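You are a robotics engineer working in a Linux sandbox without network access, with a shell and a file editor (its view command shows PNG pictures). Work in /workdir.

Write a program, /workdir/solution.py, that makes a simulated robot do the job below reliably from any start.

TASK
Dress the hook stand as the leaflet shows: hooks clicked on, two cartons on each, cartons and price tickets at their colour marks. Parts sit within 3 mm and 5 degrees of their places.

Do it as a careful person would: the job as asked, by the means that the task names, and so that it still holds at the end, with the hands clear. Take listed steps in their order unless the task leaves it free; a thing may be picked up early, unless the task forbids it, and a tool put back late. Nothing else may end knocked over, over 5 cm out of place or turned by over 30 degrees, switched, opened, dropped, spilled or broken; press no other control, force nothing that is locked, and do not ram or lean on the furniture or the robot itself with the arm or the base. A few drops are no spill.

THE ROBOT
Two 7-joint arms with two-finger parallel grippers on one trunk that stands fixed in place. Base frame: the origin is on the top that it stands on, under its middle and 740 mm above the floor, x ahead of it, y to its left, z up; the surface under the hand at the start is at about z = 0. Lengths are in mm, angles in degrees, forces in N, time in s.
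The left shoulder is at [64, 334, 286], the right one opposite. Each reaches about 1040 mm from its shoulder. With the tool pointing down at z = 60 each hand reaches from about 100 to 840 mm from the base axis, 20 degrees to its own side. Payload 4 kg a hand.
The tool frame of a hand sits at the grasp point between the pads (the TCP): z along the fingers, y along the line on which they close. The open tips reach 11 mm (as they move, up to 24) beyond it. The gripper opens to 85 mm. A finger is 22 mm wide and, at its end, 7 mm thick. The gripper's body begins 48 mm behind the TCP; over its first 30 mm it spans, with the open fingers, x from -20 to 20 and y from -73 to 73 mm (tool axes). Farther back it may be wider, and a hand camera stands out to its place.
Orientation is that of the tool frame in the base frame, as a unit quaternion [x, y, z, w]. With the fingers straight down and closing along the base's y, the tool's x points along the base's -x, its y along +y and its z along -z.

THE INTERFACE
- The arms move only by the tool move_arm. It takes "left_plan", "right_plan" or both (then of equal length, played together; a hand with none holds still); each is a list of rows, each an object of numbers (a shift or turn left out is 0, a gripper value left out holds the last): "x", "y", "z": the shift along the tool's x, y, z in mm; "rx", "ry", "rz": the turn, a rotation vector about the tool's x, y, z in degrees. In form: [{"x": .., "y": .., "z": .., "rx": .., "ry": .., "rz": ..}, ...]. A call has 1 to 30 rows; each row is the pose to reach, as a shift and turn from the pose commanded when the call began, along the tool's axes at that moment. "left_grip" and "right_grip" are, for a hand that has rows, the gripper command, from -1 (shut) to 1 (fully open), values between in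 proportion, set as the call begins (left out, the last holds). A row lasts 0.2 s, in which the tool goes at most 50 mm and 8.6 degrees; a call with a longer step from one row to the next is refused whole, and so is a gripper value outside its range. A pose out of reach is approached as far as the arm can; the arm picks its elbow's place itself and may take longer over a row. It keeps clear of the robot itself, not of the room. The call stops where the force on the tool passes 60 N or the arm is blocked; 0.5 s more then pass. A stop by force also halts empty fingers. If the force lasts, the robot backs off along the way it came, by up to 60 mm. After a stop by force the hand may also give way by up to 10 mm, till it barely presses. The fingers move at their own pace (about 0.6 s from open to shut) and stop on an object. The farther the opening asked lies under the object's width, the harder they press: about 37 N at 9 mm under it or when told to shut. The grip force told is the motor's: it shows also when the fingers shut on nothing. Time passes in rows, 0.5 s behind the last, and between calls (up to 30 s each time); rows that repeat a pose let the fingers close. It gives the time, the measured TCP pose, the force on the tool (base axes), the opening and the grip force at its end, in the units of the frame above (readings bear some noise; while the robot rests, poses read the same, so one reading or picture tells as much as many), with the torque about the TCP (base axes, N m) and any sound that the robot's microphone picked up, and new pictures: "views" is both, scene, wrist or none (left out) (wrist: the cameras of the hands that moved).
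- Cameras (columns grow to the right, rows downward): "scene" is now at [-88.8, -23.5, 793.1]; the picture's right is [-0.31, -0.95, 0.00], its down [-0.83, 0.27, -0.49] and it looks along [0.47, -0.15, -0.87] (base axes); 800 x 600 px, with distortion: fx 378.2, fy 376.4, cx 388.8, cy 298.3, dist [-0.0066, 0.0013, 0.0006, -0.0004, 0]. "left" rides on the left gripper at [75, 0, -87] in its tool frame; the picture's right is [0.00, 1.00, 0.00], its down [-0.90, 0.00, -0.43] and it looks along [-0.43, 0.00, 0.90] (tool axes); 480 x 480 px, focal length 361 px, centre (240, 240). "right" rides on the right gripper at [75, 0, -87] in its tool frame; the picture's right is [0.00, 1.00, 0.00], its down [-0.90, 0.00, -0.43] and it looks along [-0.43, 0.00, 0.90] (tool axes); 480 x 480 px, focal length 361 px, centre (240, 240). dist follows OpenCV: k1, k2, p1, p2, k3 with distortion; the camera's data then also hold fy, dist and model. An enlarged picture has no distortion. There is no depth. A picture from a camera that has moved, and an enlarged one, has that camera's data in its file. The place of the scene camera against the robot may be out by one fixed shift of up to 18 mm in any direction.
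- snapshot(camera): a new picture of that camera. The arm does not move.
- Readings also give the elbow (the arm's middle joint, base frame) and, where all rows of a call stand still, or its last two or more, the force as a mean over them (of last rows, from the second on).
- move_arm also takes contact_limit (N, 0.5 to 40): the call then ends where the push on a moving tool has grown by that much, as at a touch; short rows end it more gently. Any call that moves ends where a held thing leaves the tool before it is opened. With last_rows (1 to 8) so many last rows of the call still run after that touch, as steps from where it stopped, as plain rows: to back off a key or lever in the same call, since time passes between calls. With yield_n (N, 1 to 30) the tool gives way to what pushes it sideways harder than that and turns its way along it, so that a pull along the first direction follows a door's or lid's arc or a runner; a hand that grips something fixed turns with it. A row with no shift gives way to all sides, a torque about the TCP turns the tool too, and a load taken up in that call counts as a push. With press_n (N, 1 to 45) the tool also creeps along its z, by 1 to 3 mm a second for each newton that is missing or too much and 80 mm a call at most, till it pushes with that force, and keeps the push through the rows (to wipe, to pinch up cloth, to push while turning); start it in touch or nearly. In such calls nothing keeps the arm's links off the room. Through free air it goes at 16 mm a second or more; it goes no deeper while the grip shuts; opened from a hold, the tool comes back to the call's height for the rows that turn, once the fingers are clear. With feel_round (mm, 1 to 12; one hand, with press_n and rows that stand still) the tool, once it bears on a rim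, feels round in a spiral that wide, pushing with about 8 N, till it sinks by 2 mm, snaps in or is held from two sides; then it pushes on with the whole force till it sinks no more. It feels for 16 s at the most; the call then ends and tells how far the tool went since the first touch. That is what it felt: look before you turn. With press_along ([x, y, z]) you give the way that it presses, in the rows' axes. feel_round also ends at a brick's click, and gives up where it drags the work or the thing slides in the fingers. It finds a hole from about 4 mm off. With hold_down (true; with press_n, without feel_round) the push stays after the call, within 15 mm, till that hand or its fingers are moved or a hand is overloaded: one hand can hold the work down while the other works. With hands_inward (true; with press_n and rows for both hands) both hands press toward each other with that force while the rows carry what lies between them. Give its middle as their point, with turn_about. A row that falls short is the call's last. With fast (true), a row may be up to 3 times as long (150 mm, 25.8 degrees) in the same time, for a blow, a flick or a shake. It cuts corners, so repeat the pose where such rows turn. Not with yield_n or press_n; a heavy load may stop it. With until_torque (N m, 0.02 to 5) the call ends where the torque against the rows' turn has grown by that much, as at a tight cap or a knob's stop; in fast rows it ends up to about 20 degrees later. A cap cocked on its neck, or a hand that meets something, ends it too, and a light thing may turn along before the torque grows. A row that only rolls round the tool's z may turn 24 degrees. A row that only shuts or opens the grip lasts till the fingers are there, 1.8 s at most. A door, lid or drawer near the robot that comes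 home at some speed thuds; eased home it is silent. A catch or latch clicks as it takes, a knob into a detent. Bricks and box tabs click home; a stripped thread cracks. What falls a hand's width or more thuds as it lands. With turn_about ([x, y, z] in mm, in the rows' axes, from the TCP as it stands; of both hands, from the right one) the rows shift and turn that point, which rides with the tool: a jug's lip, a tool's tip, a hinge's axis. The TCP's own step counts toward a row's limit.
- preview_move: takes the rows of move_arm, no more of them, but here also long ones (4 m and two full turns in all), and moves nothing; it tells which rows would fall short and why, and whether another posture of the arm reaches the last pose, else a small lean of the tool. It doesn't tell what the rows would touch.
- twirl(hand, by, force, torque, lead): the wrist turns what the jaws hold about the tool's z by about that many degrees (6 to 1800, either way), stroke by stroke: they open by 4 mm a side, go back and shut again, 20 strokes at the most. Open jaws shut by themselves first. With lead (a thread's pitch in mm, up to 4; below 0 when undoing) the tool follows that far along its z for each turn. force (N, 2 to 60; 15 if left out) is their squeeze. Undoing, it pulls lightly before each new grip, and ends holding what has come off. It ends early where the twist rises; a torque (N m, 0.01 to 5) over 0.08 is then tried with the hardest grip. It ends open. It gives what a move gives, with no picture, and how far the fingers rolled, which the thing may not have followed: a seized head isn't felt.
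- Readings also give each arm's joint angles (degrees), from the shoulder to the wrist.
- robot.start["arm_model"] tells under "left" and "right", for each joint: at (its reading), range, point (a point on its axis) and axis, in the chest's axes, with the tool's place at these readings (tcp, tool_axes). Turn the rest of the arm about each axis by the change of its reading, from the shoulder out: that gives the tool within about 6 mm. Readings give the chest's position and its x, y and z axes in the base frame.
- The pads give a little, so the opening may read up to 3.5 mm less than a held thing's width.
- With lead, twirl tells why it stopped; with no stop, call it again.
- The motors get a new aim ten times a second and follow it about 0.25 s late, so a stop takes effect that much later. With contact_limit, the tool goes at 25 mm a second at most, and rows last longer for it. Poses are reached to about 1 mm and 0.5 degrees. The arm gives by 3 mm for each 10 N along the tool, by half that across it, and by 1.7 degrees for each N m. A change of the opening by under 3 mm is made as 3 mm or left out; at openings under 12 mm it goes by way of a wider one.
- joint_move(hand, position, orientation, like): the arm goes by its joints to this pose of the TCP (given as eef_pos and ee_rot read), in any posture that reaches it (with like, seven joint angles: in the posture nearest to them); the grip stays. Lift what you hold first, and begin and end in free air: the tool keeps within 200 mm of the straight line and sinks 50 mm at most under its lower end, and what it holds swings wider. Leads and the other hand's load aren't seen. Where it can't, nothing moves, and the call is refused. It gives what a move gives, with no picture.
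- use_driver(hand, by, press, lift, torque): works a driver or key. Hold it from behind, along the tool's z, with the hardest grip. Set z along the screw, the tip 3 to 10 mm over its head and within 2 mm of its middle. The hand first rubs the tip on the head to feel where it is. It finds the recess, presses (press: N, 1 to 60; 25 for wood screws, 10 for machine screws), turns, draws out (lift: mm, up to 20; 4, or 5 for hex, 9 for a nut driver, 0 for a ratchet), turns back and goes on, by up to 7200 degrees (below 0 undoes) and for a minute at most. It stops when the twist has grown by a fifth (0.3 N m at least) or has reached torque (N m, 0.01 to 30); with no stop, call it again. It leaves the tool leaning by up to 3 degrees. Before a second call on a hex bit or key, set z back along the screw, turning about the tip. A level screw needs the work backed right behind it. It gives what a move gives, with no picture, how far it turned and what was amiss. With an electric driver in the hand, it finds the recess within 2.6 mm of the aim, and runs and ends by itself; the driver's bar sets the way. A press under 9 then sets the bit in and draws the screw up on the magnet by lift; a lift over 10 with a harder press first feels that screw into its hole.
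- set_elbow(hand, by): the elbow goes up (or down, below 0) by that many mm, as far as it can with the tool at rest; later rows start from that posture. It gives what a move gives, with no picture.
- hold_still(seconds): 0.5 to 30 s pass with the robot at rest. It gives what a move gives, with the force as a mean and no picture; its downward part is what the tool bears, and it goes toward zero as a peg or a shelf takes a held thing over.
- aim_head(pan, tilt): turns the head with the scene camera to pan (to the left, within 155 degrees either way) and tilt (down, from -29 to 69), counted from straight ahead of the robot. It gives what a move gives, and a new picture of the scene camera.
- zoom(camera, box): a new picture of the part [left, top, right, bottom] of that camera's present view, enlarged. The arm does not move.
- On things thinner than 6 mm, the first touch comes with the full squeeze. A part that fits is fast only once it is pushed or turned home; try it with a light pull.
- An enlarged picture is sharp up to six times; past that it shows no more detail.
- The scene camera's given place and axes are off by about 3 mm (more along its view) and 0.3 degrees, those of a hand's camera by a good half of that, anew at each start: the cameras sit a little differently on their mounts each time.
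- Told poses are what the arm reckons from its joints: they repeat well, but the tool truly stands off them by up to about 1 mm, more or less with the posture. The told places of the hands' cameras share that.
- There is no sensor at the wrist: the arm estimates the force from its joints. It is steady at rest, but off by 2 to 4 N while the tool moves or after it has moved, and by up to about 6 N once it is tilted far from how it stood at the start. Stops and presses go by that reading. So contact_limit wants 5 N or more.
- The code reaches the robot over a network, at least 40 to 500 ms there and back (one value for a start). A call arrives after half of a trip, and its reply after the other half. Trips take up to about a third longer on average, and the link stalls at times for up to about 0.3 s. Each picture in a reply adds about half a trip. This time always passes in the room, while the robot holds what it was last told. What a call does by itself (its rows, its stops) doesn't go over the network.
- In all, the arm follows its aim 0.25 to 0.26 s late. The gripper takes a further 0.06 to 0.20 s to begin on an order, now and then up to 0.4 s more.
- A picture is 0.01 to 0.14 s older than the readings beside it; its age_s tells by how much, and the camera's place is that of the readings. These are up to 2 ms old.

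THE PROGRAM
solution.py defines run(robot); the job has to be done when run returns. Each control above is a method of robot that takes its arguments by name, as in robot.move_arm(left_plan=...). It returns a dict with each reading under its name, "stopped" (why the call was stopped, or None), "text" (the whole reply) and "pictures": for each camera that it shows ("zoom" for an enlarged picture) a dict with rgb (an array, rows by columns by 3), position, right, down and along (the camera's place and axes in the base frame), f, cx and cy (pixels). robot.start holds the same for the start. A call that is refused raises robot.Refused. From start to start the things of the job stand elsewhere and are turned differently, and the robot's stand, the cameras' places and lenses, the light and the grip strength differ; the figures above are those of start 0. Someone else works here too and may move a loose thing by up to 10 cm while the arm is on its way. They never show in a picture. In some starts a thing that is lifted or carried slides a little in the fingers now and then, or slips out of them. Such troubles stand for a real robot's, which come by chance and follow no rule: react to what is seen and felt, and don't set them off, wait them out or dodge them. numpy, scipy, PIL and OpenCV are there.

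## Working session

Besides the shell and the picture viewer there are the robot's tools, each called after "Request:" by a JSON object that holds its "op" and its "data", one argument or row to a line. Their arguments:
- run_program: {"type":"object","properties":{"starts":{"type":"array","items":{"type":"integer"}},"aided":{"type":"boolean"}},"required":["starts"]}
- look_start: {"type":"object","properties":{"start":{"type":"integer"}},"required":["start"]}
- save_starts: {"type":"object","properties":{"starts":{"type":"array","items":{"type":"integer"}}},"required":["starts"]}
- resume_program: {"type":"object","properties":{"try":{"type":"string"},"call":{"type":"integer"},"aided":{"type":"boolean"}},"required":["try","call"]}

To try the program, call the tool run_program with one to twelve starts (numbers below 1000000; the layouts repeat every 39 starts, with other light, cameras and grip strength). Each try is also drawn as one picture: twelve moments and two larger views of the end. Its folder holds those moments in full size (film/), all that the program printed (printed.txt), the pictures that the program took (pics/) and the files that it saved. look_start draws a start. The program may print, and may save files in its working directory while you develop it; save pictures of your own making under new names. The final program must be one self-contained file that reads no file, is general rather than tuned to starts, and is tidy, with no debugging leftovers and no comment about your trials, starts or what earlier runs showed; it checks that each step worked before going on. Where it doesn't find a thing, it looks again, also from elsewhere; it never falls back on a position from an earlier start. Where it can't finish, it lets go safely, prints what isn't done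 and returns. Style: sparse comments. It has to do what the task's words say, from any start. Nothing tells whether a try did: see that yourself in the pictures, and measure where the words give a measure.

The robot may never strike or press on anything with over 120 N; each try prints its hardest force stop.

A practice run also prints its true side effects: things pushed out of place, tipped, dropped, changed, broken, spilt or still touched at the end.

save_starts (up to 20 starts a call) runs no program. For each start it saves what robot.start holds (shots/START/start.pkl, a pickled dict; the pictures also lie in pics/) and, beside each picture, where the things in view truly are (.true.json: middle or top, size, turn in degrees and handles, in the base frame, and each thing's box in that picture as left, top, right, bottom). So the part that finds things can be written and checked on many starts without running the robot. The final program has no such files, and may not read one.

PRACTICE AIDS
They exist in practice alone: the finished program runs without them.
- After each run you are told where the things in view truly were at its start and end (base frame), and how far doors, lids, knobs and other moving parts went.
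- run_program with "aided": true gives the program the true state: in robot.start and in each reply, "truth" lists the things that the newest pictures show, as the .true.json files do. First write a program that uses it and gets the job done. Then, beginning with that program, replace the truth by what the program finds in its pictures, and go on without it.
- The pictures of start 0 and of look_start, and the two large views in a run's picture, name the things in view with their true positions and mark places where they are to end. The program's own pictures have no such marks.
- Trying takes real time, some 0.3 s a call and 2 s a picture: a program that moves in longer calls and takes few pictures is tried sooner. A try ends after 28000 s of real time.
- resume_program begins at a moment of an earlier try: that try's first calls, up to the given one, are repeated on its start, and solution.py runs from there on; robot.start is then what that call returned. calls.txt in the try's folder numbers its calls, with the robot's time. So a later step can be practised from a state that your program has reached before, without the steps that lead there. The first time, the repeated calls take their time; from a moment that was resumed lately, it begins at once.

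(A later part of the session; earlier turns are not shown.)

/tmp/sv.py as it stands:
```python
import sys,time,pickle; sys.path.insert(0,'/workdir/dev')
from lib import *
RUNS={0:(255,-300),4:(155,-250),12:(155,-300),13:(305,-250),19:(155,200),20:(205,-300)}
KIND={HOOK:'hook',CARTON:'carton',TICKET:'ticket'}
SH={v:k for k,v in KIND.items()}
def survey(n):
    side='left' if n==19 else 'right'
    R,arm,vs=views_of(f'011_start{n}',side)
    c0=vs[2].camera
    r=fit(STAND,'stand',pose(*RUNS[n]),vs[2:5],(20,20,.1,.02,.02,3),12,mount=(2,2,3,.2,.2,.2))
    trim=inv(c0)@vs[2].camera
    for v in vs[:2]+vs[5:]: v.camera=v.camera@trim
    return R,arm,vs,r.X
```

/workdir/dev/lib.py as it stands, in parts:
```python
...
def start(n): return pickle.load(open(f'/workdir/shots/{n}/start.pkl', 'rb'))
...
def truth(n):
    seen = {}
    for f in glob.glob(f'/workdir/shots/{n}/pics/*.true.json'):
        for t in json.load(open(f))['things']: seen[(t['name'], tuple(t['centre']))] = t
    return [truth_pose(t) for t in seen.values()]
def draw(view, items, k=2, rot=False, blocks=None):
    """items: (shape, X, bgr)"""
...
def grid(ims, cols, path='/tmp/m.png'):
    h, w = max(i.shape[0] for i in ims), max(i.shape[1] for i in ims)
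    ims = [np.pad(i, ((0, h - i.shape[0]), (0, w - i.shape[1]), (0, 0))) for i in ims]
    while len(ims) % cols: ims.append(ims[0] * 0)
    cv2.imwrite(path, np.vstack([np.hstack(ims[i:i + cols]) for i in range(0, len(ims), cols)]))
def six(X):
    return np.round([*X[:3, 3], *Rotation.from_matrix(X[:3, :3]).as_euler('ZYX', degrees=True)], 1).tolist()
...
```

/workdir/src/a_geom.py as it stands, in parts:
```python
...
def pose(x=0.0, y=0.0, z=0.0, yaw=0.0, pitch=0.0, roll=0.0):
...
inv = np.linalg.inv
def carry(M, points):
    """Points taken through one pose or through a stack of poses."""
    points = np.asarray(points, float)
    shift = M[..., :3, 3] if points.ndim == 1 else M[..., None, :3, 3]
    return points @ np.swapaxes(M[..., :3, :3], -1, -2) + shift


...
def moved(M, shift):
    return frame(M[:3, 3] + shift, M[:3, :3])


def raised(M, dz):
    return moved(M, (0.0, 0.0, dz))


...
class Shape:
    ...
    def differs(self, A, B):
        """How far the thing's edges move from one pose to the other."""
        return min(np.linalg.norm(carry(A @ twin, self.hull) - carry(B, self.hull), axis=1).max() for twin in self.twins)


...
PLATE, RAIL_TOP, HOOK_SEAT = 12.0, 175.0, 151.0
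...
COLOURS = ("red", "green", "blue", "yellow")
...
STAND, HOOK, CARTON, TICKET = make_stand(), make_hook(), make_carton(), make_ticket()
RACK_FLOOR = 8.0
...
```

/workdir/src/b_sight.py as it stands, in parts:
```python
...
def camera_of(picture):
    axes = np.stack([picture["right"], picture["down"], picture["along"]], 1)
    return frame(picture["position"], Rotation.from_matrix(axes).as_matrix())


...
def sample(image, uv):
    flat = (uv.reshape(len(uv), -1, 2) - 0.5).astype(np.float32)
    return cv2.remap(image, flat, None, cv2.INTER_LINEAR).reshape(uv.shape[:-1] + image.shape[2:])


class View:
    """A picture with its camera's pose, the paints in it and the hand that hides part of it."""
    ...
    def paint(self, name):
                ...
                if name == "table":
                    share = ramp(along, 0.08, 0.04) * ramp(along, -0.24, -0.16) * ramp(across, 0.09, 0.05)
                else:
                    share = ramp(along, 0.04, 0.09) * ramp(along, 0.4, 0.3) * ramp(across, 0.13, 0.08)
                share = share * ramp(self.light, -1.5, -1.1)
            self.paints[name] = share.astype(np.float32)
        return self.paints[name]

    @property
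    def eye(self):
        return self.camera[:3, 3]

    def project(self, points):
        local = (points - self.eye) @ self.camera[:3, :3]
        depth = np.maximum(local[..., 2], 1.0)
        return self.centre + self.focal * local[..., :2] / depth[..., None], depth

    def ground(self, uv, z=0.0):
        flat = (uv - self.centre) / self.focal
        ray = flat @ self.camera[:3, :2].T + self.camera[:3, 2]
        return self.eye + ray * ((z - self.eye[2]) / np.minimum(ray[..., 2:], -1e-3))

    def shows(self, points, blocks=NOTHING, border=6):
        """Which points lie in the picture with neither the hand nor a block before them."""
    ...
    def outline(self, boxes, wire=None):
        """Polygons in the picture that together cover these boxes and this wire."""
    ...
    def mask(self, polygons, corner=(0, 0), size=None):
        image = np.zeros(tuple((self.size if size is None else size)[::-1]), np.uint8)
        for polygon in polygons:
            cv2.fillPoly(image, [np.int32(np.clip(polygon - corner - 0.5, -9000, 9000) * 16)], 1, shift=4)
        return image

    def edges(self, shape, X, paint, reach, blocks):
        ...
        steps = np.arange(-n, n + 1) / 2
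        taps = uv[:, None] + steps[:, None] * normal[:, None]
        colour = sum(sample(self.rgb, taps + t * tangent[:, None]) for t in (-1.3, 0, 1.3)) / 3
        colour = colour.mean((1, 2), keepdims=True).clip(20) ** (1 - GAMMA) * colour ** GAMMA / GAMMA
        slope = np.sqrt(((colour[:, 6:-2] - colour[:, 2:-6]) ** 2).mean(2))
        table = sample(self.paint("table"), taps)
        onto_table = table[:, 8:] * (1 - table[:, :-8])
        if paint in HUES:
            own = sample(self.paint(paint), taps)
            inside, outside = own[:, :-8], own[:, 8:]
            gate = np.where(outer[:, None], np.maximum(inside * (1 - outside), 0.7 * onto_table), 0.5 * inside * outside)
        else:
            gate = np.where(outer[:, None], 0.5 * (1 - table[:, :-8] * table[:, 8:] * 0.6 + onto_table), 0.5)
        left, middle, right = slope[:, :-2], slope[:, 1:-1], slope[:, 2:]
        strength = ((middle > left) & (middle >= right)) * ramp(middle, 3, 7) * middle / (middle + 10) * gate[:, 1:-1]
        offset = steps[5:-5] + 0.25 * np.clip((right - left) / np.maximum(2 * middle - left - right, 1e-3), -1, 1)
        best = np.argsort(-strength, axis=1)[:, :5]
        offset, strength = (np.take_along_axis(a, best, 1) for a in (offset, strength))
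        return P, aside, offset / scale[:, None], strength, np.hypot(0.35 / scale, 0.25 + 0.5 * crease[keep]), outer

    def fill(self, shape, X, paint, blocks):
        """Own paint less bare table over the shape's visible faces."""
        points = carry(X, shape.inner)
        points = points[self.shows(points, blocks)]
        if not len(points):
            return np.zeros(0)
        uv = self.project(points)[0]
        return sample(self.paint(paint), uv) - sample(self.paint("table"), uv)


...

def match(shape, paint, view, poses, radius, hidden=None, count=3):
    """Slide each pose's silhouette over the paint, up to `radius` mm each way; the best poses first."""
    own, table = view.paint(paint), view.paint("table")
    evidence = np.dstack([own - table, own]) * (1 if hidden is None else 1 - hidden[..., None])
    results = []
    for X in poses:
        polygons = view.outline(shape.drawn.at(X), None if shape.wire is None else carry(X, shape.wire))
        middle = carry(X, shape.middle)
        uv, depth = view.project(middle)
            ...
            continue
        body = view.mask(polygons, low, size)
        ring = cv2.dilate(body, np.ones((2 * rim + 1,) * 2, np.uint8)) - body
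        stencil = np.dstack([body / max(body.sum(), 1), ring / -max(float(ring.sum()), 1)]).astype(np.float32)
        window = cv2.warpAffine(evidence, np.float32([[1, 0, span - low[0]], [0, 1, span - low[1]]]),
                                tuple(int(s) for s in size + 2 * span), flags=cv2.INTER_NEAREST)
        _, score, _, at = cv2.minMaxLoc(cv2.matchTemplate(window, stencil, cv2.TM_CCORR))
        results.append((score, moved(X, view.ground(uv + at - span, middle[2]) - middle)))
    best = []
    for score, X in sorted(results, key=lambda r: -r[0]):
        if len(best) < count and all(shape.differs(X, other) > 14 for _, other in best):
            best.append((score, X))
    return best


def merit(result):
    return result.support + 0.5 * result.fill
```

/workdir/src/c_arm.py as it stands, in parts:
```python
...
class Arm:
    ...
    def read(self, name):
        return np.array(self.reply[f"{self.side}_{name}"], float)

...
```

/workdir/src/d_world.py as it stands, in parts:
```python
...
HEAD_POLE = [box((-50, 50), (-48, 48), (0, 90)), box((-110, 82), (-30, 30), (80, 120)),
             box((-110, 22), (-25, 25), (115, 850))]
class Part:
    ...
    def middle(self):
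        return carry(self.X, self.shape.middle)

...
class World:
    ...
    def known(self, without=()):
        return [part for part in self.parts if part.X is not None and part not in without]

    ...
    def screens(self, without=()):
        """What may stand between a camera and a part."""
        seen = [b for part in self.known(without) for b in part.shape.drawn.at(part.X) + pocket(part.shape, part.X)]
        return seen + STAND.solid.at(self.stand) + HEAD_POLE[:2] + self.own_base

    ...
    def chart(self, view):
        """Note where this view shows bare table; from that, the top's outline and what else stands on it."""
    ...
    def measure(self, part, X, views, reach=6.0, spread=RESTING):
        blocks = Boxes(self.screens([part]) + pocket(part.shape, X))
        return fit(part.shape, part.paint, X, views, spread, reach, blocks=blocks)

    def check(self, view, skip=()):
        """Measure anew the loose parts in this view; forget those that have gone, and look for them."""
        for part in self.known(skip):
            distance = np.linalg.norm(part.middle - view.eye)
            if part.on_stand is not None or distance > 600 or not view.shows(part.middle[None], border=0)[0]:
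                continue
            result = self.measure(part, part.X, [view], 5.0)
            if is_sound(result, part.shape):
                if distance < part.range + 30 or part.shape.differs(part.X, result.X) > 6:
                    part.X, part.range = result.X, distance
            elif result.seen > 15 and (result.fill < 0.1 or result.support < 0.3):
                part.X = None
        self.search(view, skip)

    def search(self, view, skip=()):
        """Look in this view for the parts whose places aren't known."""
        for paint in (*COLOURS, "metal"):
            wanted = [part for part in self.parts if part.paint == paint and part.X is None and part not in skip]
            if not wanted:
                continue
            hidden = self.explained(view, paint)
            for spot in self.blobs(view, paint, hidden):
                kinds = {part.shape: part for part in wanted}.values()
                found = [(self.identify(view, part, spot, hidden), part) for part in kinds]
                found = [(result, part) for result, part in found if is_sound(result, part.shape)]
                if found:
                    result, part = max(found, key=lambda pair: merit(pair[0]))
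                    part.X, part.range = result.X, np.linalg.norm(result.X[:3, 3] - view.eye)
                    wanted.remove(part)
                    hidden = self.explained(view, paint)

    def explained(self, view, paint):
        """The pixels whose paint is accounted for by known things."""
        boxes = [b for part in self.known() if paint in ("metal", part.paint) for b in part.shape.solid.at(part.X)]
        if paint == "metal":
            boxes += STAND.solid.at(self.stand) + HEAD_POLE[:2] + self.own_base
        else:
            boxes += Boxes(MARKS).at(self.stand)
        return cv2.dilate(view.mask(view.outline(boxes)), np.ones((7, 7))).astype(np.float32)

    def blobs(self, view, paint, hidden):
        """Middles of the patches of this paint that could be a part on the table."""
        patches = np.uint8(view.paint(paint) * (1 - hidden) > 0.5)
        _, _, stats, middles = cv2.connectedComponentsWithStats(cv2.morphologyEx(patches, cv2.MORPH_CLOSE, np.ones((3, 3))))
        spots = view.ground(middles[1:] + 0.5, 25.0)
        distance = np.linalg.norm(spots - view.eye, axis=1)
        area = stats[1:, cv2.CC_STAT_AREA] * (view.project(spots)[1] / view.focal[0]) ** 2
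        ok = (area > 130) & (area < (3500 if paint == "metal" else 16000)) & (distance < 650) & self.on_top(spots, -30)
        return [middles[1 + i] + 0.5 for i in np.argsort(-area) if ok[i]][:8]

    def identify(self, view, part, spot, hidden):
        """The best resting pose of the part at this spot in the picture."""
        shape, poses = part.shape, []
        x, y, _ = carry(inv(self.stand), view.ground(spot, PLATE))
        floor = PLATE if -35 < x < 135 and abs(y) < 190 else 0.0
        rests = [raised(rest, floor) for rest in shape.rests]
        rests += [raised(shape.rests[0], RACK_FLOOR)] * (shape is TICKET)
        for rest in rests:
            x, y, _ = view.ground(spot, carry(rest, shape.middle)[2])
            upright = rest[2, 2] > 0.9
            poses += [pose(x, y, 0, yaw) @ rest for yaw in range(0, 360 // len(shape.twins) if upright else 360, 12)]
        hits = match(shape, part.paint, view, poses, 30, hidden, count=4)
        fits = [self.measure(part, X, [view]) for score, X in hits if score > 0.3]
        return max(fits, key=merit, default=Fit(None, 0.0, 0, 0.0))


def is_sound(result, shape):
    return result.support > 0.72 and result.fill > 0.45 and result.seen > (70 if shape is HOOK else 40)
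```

View /tmp/m.png

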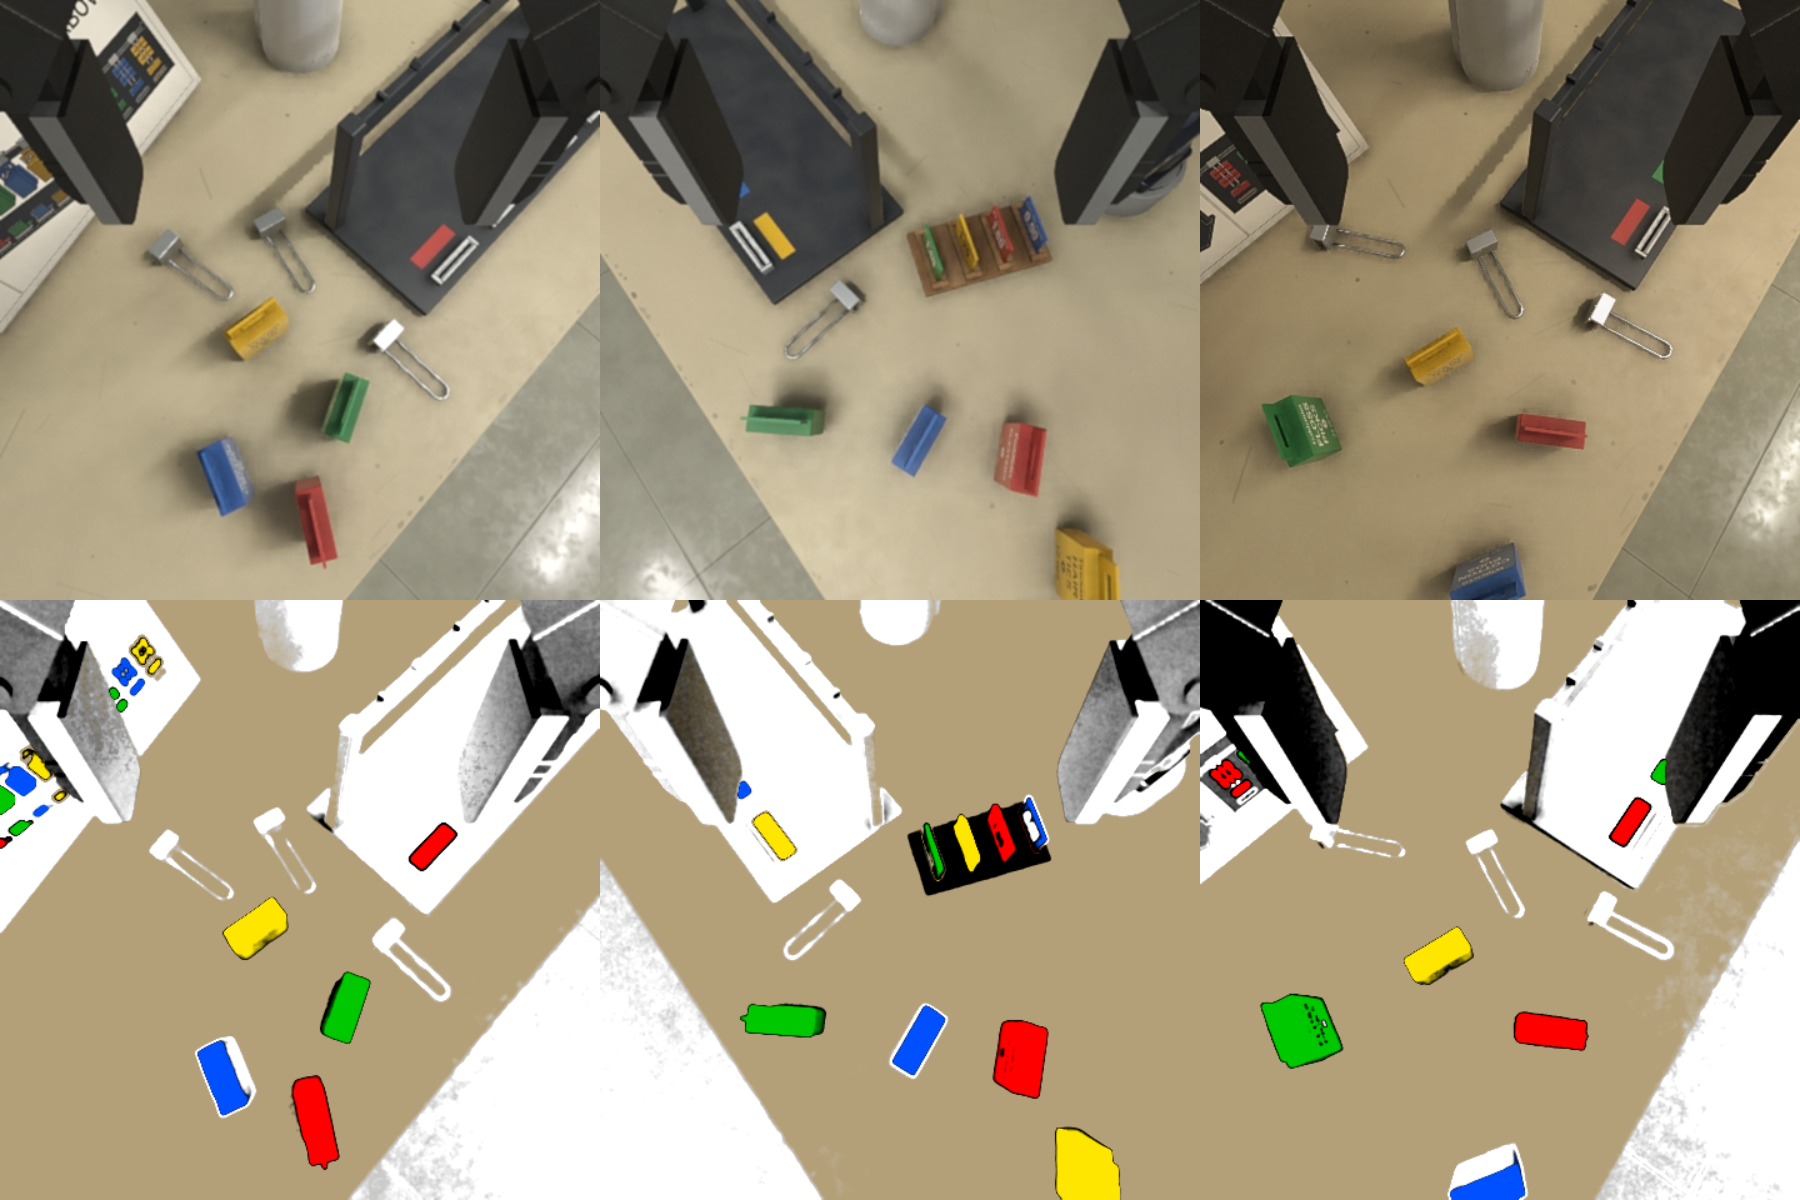

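```bash
cd /workdir; cat > /tmp/t2.py <<'EOF'
exec(open('/tmp/sv.py').read())
for n in (0,4,20):
    R,arm,vs,S=survey(n)
    b=arm.reach.shoulder; W=World(S,b,b*(1,-1,1))
    T=[t for t in truth(n) if t[0] in SH]
    free=list(W.parts); ps=[]
    for k,c,X in T:
        p=next((p for p in free if p.shape is SH[k] and p.paint==c),None)
        if p is None: continue
        free.remove(p); p.X=X; ps.append(p)
    for p in ps:
        if p.shape is CARTON: continue
        out=[]
        for i,v in enumerate(vs):
            d=np.linalg.norm(p.middle-v.eye)
            if d>620 or not v.shows(p.middle[None],border=0)[0]: continue
            r=W.measure(p,p.X,[v])
            out.append(f'v{i} d{d:.0f} s{r.support:.2f} n{r.seen} f{r.fill:.2f} e{p.shape.differs(r.X,p.X):.1f}')
        print(n,KIND[p.shape],p.paint,' | '.join(out))
EOF
python3 /tmp/t2.py
```

```text
0 ticket red v3 d612 s0.72 n25 f0.37 e3.8 | v5 d477 s0.96 n54 f0.82 e2.4 | v6 d567 s0.78 n54 f1.00 e1.4 | v7 d429 s0.72 n39 f0.99 e4.9
0 ticket green v3 d560 s0.85 n54 f0.73 e2.4 | v4 d434 s0.96 n54 f0.77 e2.2 | v5 d459 s0.72 n53 f0.58 e2.1 | v6 d567 s0.80 n54 f0.79 e3.0 | v7 d444 s0.81 n54 f0.34 e4.8
0 ticket blue v5 d490 s0.78 n54 f0.29 e2.3 | v6 d570 s0.67 n54 f0.22 e1.1 | v7 d426 s0.90 n29 f0.96 e2.3
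0 ticket yellow v3 d585 s0.73 n33 f0.82 e3.0 | v5 d466 s0.91 n54 f1.00 e2.4 | v6 d566 s0.74 n78 f0.96 e2.0 | v7 d435 s0.98 n51 f1.00 e2.2
0 hook metal v1 d461 s0.86 n126 f0.95 e1.3 | v2 d405 s1.00 n54 f1.00 e1.6 | v3 d488 s0.85 n150 f0.57 e1.8 | v4 d589 s0.72 n156 f0.43 e2.0
0 hook metal v0 d592 s0.60 n115 f0.40 e1.9 | v1 d478 s0.68 n150 f0.77 e2.1 | v2 d447 s0.79 n148 f0.53 e1.8 | v3 d562 s0.72 n124 f0.78 e2.1 | v4 d619 s0.51 n129 f0.62 e2.5
0 hook metal v0 d557 s0.78 n153 f0.58 e1.6 | v1 d484 s0.78 n148 f0.76 e1.3
0 hook metal v2 d596 s0.71 n174 f0.37 e1.9 | v3 d507 s0.85 n149 f0.35 e2.9 | v4 d412 s0.96 n96 f1.00 e2.4 | v5 d463 s0.97 n146 f0.95 e2.1 | v6 d584 s0.82 n149 f0.50 e2.2 | v7 d502 s0.81 n135 f0.31 e2.3
4 ticket red v2 d612 s0.85 n54 f0.77 e2.9 | v3 d614 s0.64 n25 f0.93 e4.3 | v4 d511 s0.82 n22 f0.73 e1.4 | v5 d541 s0.89 n54 f0.91 e1.6 | v7 d503 s0.34 n41 f0.06 e1.0
4 ticket green v2 d565 s0.62 n21 f0.88 e2.5 | v3 d561 s0.81 n54 f0.71 e1.2 | v4 d473 s0.75 n20 f1.00 e2.9 | v5 d527 s0.79 n57 f0.70 e4.6 | v7 d532 s0.49 n75 f-0.13 e6.2
4 ticket blue v5 d552 s0.57 n40 f0.07 e1.7 | v7 d492 s0.71 n24 f0.59 e17.9
4 ticket yellow v2 d588 s0.85 n54 f1.00 e2.1 | v3 d587 s0.59 n29 f0.73 e12.8 | v4 d491 s0.89 n54 f1.00 e6.0 | v5 d533 s0.65 n54 f1.00 e1.5 | v7 d516 s0.19 n59 f0.00 e17.6
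4 hook metal v1 d466 s0.94 n126 f0.98 e2.1 | v3 d506 s0.73 n64 f0.58 e2.1
4 hook metal v0 d589 s0.57 n151 f0.54 e1.6 | v1 d489 s0.73 n150 f0.83 e0.3 | v2 d477 s0.86 n90 f0.00 e2.1 | v3 d606 s0.70 n92 f0.00 e5.1
4 hook metal v0 d555 s0.73 n157 f0.54 e1.6 | v1 d500 s0.74 n147 f0.94 e1.6
4 hook metal v2 d614 s0.65 n165 f0.46 e1.2 | v3 d516 s0.72 n149 f0.61 e1.0 | v5 d468 s0.91 n127 f0.94 e1.4 | v6 d551 s0.80 n148 f0.46 e2.9 | v7 d567 s0.53 n94 f-0.12 e2.0
20 ticket red v5 d536 s1.00 n54 f0.77 e0.9 | v7 d487 s0.96 n47 f1.00 e0.9
20 ticket green v2 d600 s0.85 n46 f0.78 e0.8 | v3 d588 s0.35 n84 f0.18 e23.5 | v4 d481 s0.90 n29 f0.78 e1.5 | v5 d514 s0.87 n54 f0.53 e1.5 | v7 d498 s0.66 n58 f0.18 e6.1
20 ticket blue v5 d551 s0.71 n34 f0.20 e1.3 | v7 d485 s0.98 n47 f0.84 e1.5
20 ticket yellow v3 d615 s0.00 n0 f0.00 e0.0 | v5 d524 s0.93 n54 f1.00 e1.6 | v7 d491 s1.00 n54 f1.00 e1.3
20 hook metal v0 d602 s0.59 n105 f0.26 e3.8 | v1 d471 s0.89 n144 f0.84 e2.2 | v2 d404 s0.98 n118 f1.00 e1.4 | v3 d479 s0.89 n148 f0.63 e2.0 | v4 d576 s0.62 n144 f0.55 e1.9
20 hook metal v0 d582 s0.68 n148 f0.64 e1.8 | v1 d468 s0.78 n129 f0.59 e1.5 | v2 d436 s0.76 n150 f0.60 e1.8 | v3 d549 s0.85 n152 f0.48 e1.7 | v4 d616 s0.93 n118 f0.67 e2.4
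20 hook metal v0 d580 s0.78 n156 f0.56 e1.8 | v1 d504 s0.82 n136 f0.87 e3.1
20 hook metal v3 d543 s0.90 n155 f0.39 e1.7 | v4 d428 s0.91 n93 f0.71 e2.1 | v5 d458 s0.99 n129 f0.97 e1.5 | v6 d568 s0.64 n148 f0.25 e2.0 | v7 d483 s0.93 n172 f0.70 e1.3
```

```bash
cd /workdir; cat > /tmp/t2.py <<'EOF'
exec(open('/tmp/sv.py').read())
n=0
R,arm,vs,S=survey(n)
b=arm.reach.shoulder; W=World(S,b,b*(1,-1,1))
p=R.start['pictures']['scene']; W.chart(View(p,camera_of(p)))
T=[t for t in truth(n) if t[0]=='hook']
print([six(t[2]) for t in T])
for v in (vs[1],vs[5]):
    hidden=W.explained(v,'metal')
    for spot in W.blobs(v,'metal',hidden):
        t=time.time()
        part=W.parts[0]
        r=W.identify(v,part,spot,hidden)
        print(v.ground(spot,10).round(), None if r.X is None else six(r.X), np.round(r[1:],2), round(time.time()-t,2))
EOF
python3 /tmp/t2.py
```

```text
[[373.0, -535.0, 0.6, 0.0, 5.0, 0.0], [206.4, -528.6, 0.6, -15.0, 5.0, 0.0], [148.3, -622.9, 0.6, 7.0, 5.0, -0.0], [325.3, -69.9, 0.6, 7.0, 5.0, -0.0]]
[ 402. -536.   10.] [372.9, -536.3, 0.6, 0.0, 4.8, -0.0] [  0.88 126.     0.95] 0.28
[ 167. -622.   10.] None [0. 0. 0.] 0.24
[ 356. -728.   10.] None [0. 0. 0.] 0.26
[ 208. -531.   10.] None [0. 0. 0.] 0.22
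[ 268. -543.   10.] None [0. 0. 0.] 0.23
[-125. -631.   10.] [-76.1, -676.8, 7.1, 93.8, -89.9, 177.9] [ 1. 13.  1.] 0.25
[ 404. -347.   10.] [384.4, -409.4, 15.5, 96.0, 4.0, 90.0] [0. 0. 0.] 0.23
[73. -1. 10.] None [0. 0. 0.] 0.23
[-25. -80.  10.] None [0. 0. 0.] 0.22
[329. -74.  10.] None [0. 0. 0.] 0.24
[357.  82.  10.] None [0. 0. 0.] 0.26
[385. -64.  10.] None [0. 0. 0.] 0.25
[124. -16.  10.] None [0. 0. 0.] 0.23
[111. -19.  10.] None [0. 0. 0.] 0.23
```

```bash
cd /workdir; python3 - <<'EOF'
import re
s=open('src/b_sight.py').read()
s=s.replace('''    @property
    def eye(self):''','''    def body(self, paint):
        """What may be a thing of this paint; at a glancing angle blue looks grey."""
        return np.maximum(self.paint(paint), 0.7 * self.paint("metal")) if paint == "blue" else self.paint(paint)

    @property
    def eye(self):''')
s=s.replace('''            own = sample(self.paint(paint), taps)
            inside, outside = own[:, :-8], own[:, 8:]
            gate = np.where(outer[:, None], np.maximum(inside * (1 - outside), 0.7 * onto_table), 0.5 * inside * outside)
''','''            own, body = sample(self.paint(paint), taps), sample(self.body(paint), taps)
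            leaves = np.max([own[:, :-8] * (1 - own[:, 8:]), body[:, :-8] - body[:, 8:], 0.7 * onto_table], axis=0)
            gate = np.where(outer[:, None], leaves, 0.5 * body[:, :-8] * body[:, 8:])
''')
s=s.replace('''        return sample(self.paint(paint), uv) - sample(self.paint("table"), uv)''','''        return sample(self.body(paint), uv) - sample(self.paint("table"), uv)''')
old=s[s.index('def match('):s.index('    best = []\n    for score, X in sorted(results')]
new='''def match(shape, paint, view, poses, radius, hidden=0.0, count=3):
    """Slide each pose's silhouette over the paint, up to `radius` mm each way; the best poses first."""
    scale = view.focal[0] / view.project(carry(poses[0], shape.middle))[1]
    slack, span = max(1, round(2.2 * scale)), int(radius * scale) + 1
    inner, outer = (cv2.getStructuringElement(cv2.MORPH_ELLIPSE, (2 * n * slack + 1,) * 2) for n in (1, 3))
    body = (view.body(paint) - view.paint("table")) * (1 - hidden)
    evidence = np.dstack([0.3 * body + 0.7 * cv2.dilate(body, inner), view.paint(paint) * (1 - hidden)])
    results = []
    for X in poses:
        polygons = view.outline(shape.drawn.at(X), None if shape.wire is None else carry(X, shape.wire))
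        middle = carry(X, shape.middle)
        uv, depth = view.project(middle)
        if not polygons or depth < 60:
            continue
        corners = np.vstack(polygons)
        low = np.floor(corners.min(0)).astype(int) - 3 * slack - 1
        size = np.ceil(corners.max(0)).astype(int) + 3 * slack + 2 - low
        if size.max() > 900:
            continue
        inside = view.mask(polygons, low, size)
        ring = cv2.dilate(inside, outer) - cv2.dilate(inside, inner)
        stencil = np.dstack([inside / max(inside.sum(), 1), ring / -max(float(ring.sum()), 1)]).astype(np.float32)
        window = cv2.warpAffine(evidence, np.float32([[1, 0, span - low[0]], [0, 1, span - low[1]]]),
                                tuple(int(s) for s in size + 2 * span), flags=cv2.INTER_NEAREST)
        _, score, _, at = cv2.minMaxLoc(cv2.matchTemplate(window, stencil, cv2.TM_CCORR))
        results.append((score, moved(X, view.ground(uv + at - span, middle[2]) - middle)))
'''
s=s.replace(old,new)
open('src/b_sight.py','w').write(s)

s=open('src/d_world.py').read()
s=s.replace('''        x, y, _ = carry(inv(self.stand), view.ground(spot, PLATE))
        floor = PLATE if -35 < x < 135 and abs(y) < 190 else 0.0
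        rests = [raised(rest, floor) for rest in shape.rests]
        rests += [raised(shape.rests[0], RACK_FLOOR)] * (shape is TICKET)
''','''        x, y, _ = carry(inv(self.stand), view.ground(spot, PLATE))
        floor = PLATE if -35 < x < 135 and abs(y) < 190 else 0.0
        rests = [raised(rest, floor) for rest in shape.rests]
        if shape is TICKET and not floor:
            around = view.ground(spot, 25.0) + np.mgrid[-30:31:6, -30:31:6, -17:-16].reshape(3, -1).T
            if sample(view.paint("table"), view.project(around)[0]).mean() < 0.55:
                rests[0] = raised(rests[0], RACK_FLOOR)
''')
s=s.replace("match(shape, part.paint, view, poses, 30, hidden, count=4)","match(shape, part.paint, view, poses, 38, hidden, count=4)")
s=s.replace("cv2.MORPH_CLOSE, np.ones((3, 3))))","cv2.MORPH_CLOSE, np.ones((5, 5))))")
s=s.replace('''            elif result.seen > 15 and (result.fill < 0.1 or result.support < 0.3):''','''            elif result.seen > 25 and (result.fill < -0.4 or distance < 330 and result.support < 0.4):''')
s=s.replace("return seen + STAND.solid.at(self.stand) + HEAD_POLE[:2] + self.own_base","return seen + STAND.solid.at(self.stand) + HEAD_POLE + self.own_base")
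s=s.replace("return result.support > 0.72 and result.fill > 0.45 and result.seen > (70 if shape is HOOK else 40)","return result.support > 0.66 and merit(result) > 1.0 and result.seen > (90 if shape is HOOK else 40)")
open('src/d_world.py','w').write(s)
EOF
time python3 /tmp/t.py
```

```text
0 stand [255.0, -301.3, -0.0, 0.0, -0.0, -0.0] trim [-0.2, -1.0, -0.1, -0.0, -0.0, 0.1]
  view 2 4 3.7 [];  view 3 7 7.1 [];  view 4 7 8.6 [];  view 5 10 10.3 [];  view 6 10 10.6 [];  view 7 15 12.3 [];  view 8 16 12.8 [];  view 10 16 13.0 [];
  top [-485. -690.] [255. 690.] 22
   hm 2.4 | hm 1.7 | hm 1.9 | hm 1.2 | cr 2.3 | cg 1.7 | cb 2.9 | cy 2.4 | cr 1.7 | cg 1.3 | cb 2.3 | cy 1.9 | tr 2.4 | tg 1.8 | tb 2.3 | ty 74.1
4 stand [154.3, -249.7, -0.0, 0.1, 0.0, 0.0] trim [-1.3, -0.6, -4.6, 0.0, -0.0, 0.3]
  view 2 5 3.1 [];  view 3 7 5.4 [];  view 4 8 7.1 [];  view 5 10 8.2 [];  view 6 11 8.6 [];  view 7 14 9.6 [];  view 9 15 9.9 [];  view 11 15 10.2 [];
  top [-485. -700.] [255. 700.] 17
   hm 1.4 | hm 0.3 | hm 2.1 | hm 32.6 | cr 2.0 | cg 3.7 | cb 1.6 | cy 3.5 | cr 1.1 | cg 0.7 | cb 1.2 | cy 1.5 | tr 66.5 | tg 4.7 | MISSING ticket blue | ty 1.5
12 stand [154.8, -301.1, 0.0, 0.1, 0.0, -0.0] trim [1.1, 0.4, 0.4, 0.0, 0.1, 0.1]
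  view 2 5 2.6 [];  view 3 7 4.9 [];  view 4 8 6.4 [];  view 5 10 7.6 [];  view 6 10 8.3 [];  view 7 15 9.7 [];  view 8 16 9.9 [];  view 10 16 10.1 [];
  top [-485. -690.] [255. 690.] 26
   hm 1.4 | hm 1.3 | hm 138.1 | hm 29.8 | cr 1.0 | cg 1.9 | cb 0.9 | cy 1.2 | cr 0.9 | cg 1.4 | cb 0.8 | cy 1.5 | tr 1.4 | tg 2.4 | tb 0.8 | ty 1.5
13 stand [303.6, -250.5, -0.0, 0.0, -0.0, -0.0] trim [0.0, 1.9, 2.6, -0.1, -0.2, -0.1]
  view 3 5 3.5 [];  view 5 8 6.1 [];  view 6 9 6.4 [];  view 7 10 7.2 [];  view 8 10 7.6 [];  view 9 14 9.1 [];  view 10 16 9.5 [];  view 11 16 9.7 [];
  top [-495. -700.] [245. 700.] 10
   hm 1.5 | hm 0.6 | hm 1.1 | hm 1.7 | cr 1.5 | cg 1.1 | cb 1.2 | cy 0.8 | cr 2.1 | cg 1.9 | cb 1.2 | cy 2.3 | tr 668.2 | tg 4.4 | tb 1.4 | ty 0.7
19 stand [153.9, 200.2, -0.0, -0.1, 0.0, 0.0] trim [-0.5, -0.6, -2.9, -0.0, -0.1, -0.0]
  view 3 7 3.3 [];  view 5 7 4.2 [];  view 6 7 4.8 [];  view 7 10 6.1 [];  view 8 11 6.7 [];  view 9 15 7.8 [];  view 11 15 8.1 [];  view 12 15 8.4 [];
  top [-505. -690.] [255. 710.] 29
   hm 1.5 | hm 42.1 | hm 2.0 | hm 1.2 | cr 2.0 | cg 0.9 | MISSING carton blue | cy 2.0 | cr 1.5 | cg 1.1 | cb 2.3 | cy 2.0 | tr 58.5 | tg 0.9 | tb 899.3 | ty 54.9
20 stand [203.6, -299.3, 0.0, -0.0, 0.0, 0.0] trim [1.2, -0.7, 1.1, 0.0, 0.1, 0.2]
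  view 2 5 3.2 [];  view 3 8 4.6 [];  view 4 10 5.1 [];  view 5 10 5.4 [];  view 6 10 5.4 [];  view 7 14 6.7 [];  view 8 15 7.0 [];  view 10 15 7.2 [];
  top [-495. -690.] [245. 690.] 25
   hm 1.8 | hm 1.4 | hm 170.4 | hm 3.1 | cr 0.7 | cg 1.6 | cb 1.7 | cy 1.4 | cr 1.6 | cg 2.4 | cb 1.9 | cy 843.2 | tr 1.3 | tg 1.5 | MISSING ticket blue | ty 1.5
real	1m1.376s
user	1m3.104s
sys	0m0.360s
```

```bash
cd /workdir; python3 - <<'EOF'
s=open('src/d_world.py').read()
a=s.index('    def check(self, view, skip=()):'); b=s.index('    def explained(self')
s=s[:a]+'''    def check(self, view, skip=()):
        """Measure anew the loose parts in this view, and forget those that have gone."""
        for part in self.known(skip):
            distance = np.linalg.norm(part.middle - view.eye)
            if part.on_stand is not None or distance > 600 or not view.shows(part.middle[None], border=0)[0]:
                continue
            result = self.measure(part, part.X, [view], 5.0)
            if is_sound(result, part.shape):
                if distance < min(part.range + 30, 350) or part.shape.differs(part.X, result.X) > 7:
                    part.X, part.range = result.X, distance
            elif result.seen > 25 and (result.fill < -0.4 or distance < 330 and result.support < 0.4):
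                part.X = None

    def search(self, views, skip=()):
        """Look in these views for the parts whose places aren't known; each find must agree with all of them."""
        for paint in (*COLOURS, "metal"):
            wanted = [part for part in self.parts if part.paint == paint and part.X is None and part not in skip]
            spots = [(size, i, spot) for i, view in enumerate(views if wanted else ())
                     for size, spot in self.blobs(view, paint, self.explained(view, paint))]
            for _, i, spot in sorted(spots, key=lambda s: -s[0])[:30]:
                hidden = self.explained(views[i], paint) if wanted else None
                if hidden is None or sample(hidden, spot[None])[0] > 0.5:
                    continue
                kinds = {part.shape: part for part in wanted}.values()
                found = [(result, part) for part in kinds for result in self.identify(views, i, part, spot, hidden)]
                if found:
                    result, part = max(found, key=lambda pair: merit(pair[0]) + 0.08 * (pair[0].X[2, 2] > 0.9))
                    part.X, part.range = result.X, np.linalg.norm(result.X[:3, 3] - views[i].eye)
                    wanted.remove(part)

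'''+s[b:]
s=s.replace('''        """Middles of the patches of this paint that could be a part on the table."""''','''        """Patches of this paint that could be a part on the table: how well each shows, and its middle."""''')
s=s.replace('''        return [middles[1 + i] + 0.5 for i in np.argsort(-area) if ok[i]][:8]''','''        worth = np.minimum(area, 900) / distance ** 2 * np.where(view.shows(spots, border=30), 1, 0.1)
        return list(zip(worth[ok], middles[1:][ok] + 0.5))''')
a=s.index('    def identify(self')
b=s.index('def is_sound')
s=s[:a]+'''    def identify(self, views, i, part, spot, hidden):
        """Resting poses in which the part may be the patch at this spot of view i."""
        view, shape, poses = views[i], part.shape, []
        x, y, _ = carry(inv(self.stand), view.ground(spot, PLATE))
        floor = PLATE if -35 < x < 135 and abs(y) < 190 else 0.0
        rests = [raised(rest, floor) for rest in shape.rests]
        if shape is TICKET and not floor:
            around = view.ground(spot, 25.0) + np.mgrid[-30:31:6, -30:31:6, -17:-16].reshape(3, -1).T
            if sample(view.paint("table"), view.project(around)[0]).mean() < 0.55:
                rests[0] = raised(rests[0], RACK_FLOOR)
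        for rest in rests:
            x, y, _ = view.ground(spot, carry(rest, shape.middle)[2])
            upright = rest[2, 2] > 0.9
            poses += [pose(x, y, 0, yaw) @ rest for yaw in range(0, 360 // len(shape.twins) if upright else 360, 12)]
        for score, X in match(shape, part.paint, view, poses, 38, hidden, count=5):
            if score < 0.35:
                break
            X = self.measure(part, X, [view]).X
            near = [v for v in views if np.linalg.norm(v.eye - X[:3, 3]) < 620]
            if any(v.shows(carry(X, shape.hull)).mean() > 0.85 for v in near):
                result = self.measure(part, X, near, 4.0)
                if is_sound(result, shape):
                    yield result


'''+s[b:]
open('src/d_world.py','w').write(s)
EOF
cat > /tmp/t.py <<'EOF'
exec(open('/tmp/sv.py').read())
for n in RUNS:
    R,arm,vs,S=survey(n)
    b=arm.reach.shoulder
    W=World(S,b,b*(1,-1,1))
    p=R.start['pictures']['scene']; W.chart(View(p,camera_of(p)))
    t=time.time()
    for v in vs: W.chart(v)
    W.search(vs)
    T=truth(n); out=[]
    for p in W.parts:
        if p.X is None: out.append(f'MISSING {KIND[p.shape]} {p.paint}'); continue
        d=min([p.shape.differs(p.X,X) for k,c,X in T if k==KIND[p.shape] and c==p.paint],default=-1)
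        out.append(f'{KIND[p.shape][0]}{p.paint[0]} {d:.1f}'+(str(six(p.X)) if d>6 else ''))
    print(n,round(time.time()-t),' | '.join(out))
    for v in vs:
        before={p:p.X for p in W.parts}; W.check(v)
        lost=[(KIND[p.shape],p.paint,None if p.X is None else round(p.shape.differs(p.X,before[p]))) for p in W.parts if before[p] is not None and (p.X is None or p.shape.differs(p.X,before[p])>4)]
        if lost: print('   changed',v.n,lost)
EOF
time python3 /tmp/t.py
```

```text
0 12 MISSING hook metal | hm 1.3 | hm 1.6 | hm 2.2 | cr 2.3 | cg 1.7 | cb 2.1 | cy 2.1 | cr 2.4 | cg 1.3 | cb 2.7 | cy 2.1 | tr 2.6 | tg 2.6 | tb 2.2 | ty 2.3
4 8 hm 1.6 | hm 2.7 | hm 2.4 | hm 2.2 | cr 2.3 | cg 0.9 | cb 2.4 | cy 4.6 | cr 1.4 | cg 2.4 | cb 1.2 | cy 2.1 | tr 1.5 | tg 1.6 | MISSING ticket blue | ty 1.5
12 13 MISSING hook metal | hm 1.6 | hm 1.2 | hm 126.1[126.8, -548.8, -0.2, 13.7, 5.2, 0.2] | cr 0.8 | cg 1.5 | cb 1.5 | cy 1.9 | cr 1.0 | cg 1.4 | cb 1.2 | cy 1.2 | tr 1.6 | MISSING ticket green | tb 1.4 | ty 1.4
13 13 MISSING hook metal | hm 1.9 | hm 1.5 | hm 1.8 | cr 1.6 | cg 1.7 | cb 1.0 | cy 1.1 | cr 1.6 | cg 1.3 | cb 1.0 | cy 2.1 | tr 1.7 | tg 1.7 | tb 2.0 | ty 0.9
19 7 hm 1.3 | hm 0.5 | hm 1.4 | hm 2.0 | cr 1.9 | cg 1.3 | MISSING carton blue | cy 1.7 | cr 1.0 | cg 1.9 | cb 1.6 | cy 1.6 | tr 1.2 | tg 0.8 | tb 1.5 | ty 0.6
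20 8 hm 2.6 | hm 1.7 | hm 1.6 | hm 1.9 | cr 0.7 | cg 2.3 | cb 1.9 | cy 1.5 | cr 1.7 | cg 1.6 | cb 1.7 | cy 843.3[221.9, -657.4, -0.3, 157.3, -0.2, -0.1] | tr 0.9 | tg 1.4 | MISSING ticket blue | ty 1.6
real	1m5.934s
user	1m6.968s
sys	0m0.168s
```

```bash
cd /workdir; cat > /tmp/t2.py <<'EOF'
exec(open('/tmp/sv.py').read())
ims=[]
for n in RUNS:
    R,arm,vs,S=survey(n)
    b=arm.reach.shoulder
    W=World(S,b,b*(1,-1,1))
    for v in vs: W.chart(v)
    W.search(vs)
    for k,c,X in truth(n):
        if k not in SH: continue
        if any(p.shape is SH[k] and p.paint==c and p.shape.differs(p.X,X)<8 for p in W.known()): continue
        p=next((p for p in W.parts if p.shape is SH[k] and p.paint==c and p.X is None),None)
        if p is None: print(n,k,c,'replaced by false'); continue
        near=[v for v in vs if np.linalg.norm(v.eye-X[:3,3])<620]
        r=W.measure(p,X,near,4.0)
        print(n,k,c,six(X),np.round(r[1:],2),[(vs.index(v),round(np.linalg.norm(v.eye-X[:3,3])),round(v.shows(carry(X,p.shape.hull)).mean(),2),*np.round(W.measure(p,X,[v])[1:],2).tolist()) for v in near if v.shows(carry(X,p.shape.hull)).any()])
        for v in sorted(near,key=lambda v:-v.shows(carry(X,p.shape.hull)).mean()+np.linalg.norm(v.eye-X[:3,3])/1000)[:2]:
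            im=draw(v,[(p.shape,r.X,(255,0,255))],k=3); u,w=(v.project(carry(X,p.shape.middle))[0]*3).astype(int)
            im=np.pad(im,((150,150),(150,150),(0,0))); ims.append(im[w:w+300,u:u+300][::-1,::-1])
grid(ims,6)
EOF
python3 /tmp/t2.py
```

```text
0 hook metal [206.4, -528.6, 0.6, -15.0, 5.0, 0.0] [  0.69 537.     0.61] [(0, 608, np.float64(1.0), 0.59, 117.0, 0.4), (1, 495, np.float64(1.0), 0.68, 150.0, 0.77), (2, 467, np.float64(1.0), 0.79, 148.0, 0.53), (3, 582, np.float64(0.75), 0.72, 124.0, 0.78)]
4 ticket blue [-40.0, -103.0, 8.0, -19.0, 0.0, 0.0] [ 0.47 51.    0.49] [(5, 567, np.float64(0.96), 0.46, 56.0, 0.5), (7, 507, np.float64(0.87), 0.0, 0.0, 0.0)]
12 ticket green [196.0, -34.0, 8.0, 6.0, 0.0, 0.0] [  0.7  186.     0.48] [(3, 547, np.float64(0.86), 0.95, 41.0, 0.67), (4, 430, np.float64(0.6), 1.0, 31.0, 0.56), (5, 460, np.float64(1.0), 1.0, 24.0, 0.8), (6, 552, np.float64(0.94), 0.6, 42.0, 0.24), (7, 490, np.float64(0.92), 0.23, 69.0, -0.16)]
12 hook metal [41.1, -628.8, 0.6, 4.0, 5.0, -0.0] [  0.61 302.     0.62] [(0, 565, np.float64(1.0), 0.56, 154.0, 0.44), (1, 494, np.float64(1.0), 0.69, 149.0, 0.7)]
13 hook metal [440.0, -20.0, 0.6, 0.0, 5.0, 0.0] [  0.73 489.     0.5 ] [(2, 594, np.float64(0.89), 0.76, 148.0, 0.49), (3, 496, np.float64(1.0), 0.73, 152.0, 0.73), (4, 415, np.float64(0.24), 1.0, 10.0, 1.0), (5, 467, np.float64(1.0), 0.92, 133.0, 0.8), (6, 561, np.float64(0.07), 0.0, 12.0, 0.29), (7, 515, np.float64(0.56), 0.15, 26.0, 0.03)]
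19 carton blue [365.0, -280.0, 0.0, -7.0, 0.0, 0.0] [  0.84 102.     0.76] [(0, 503, np.float64(0.64), 0.76, 67.0, 0.79), (1, 495, np.float64(0.16), 0.97, 35.0, 0.68)]
20 ticket blue [-17.0, -105.0, 8.0, -21.0, 0.0, 0.0] [ 0.68 37.    0.5 ] [(5, 565, np.float64(0.75), 0.39, 62.0, 0.46), (7, 500, np.float64(1.0), 0.0, 0.0, 0.0)]
```

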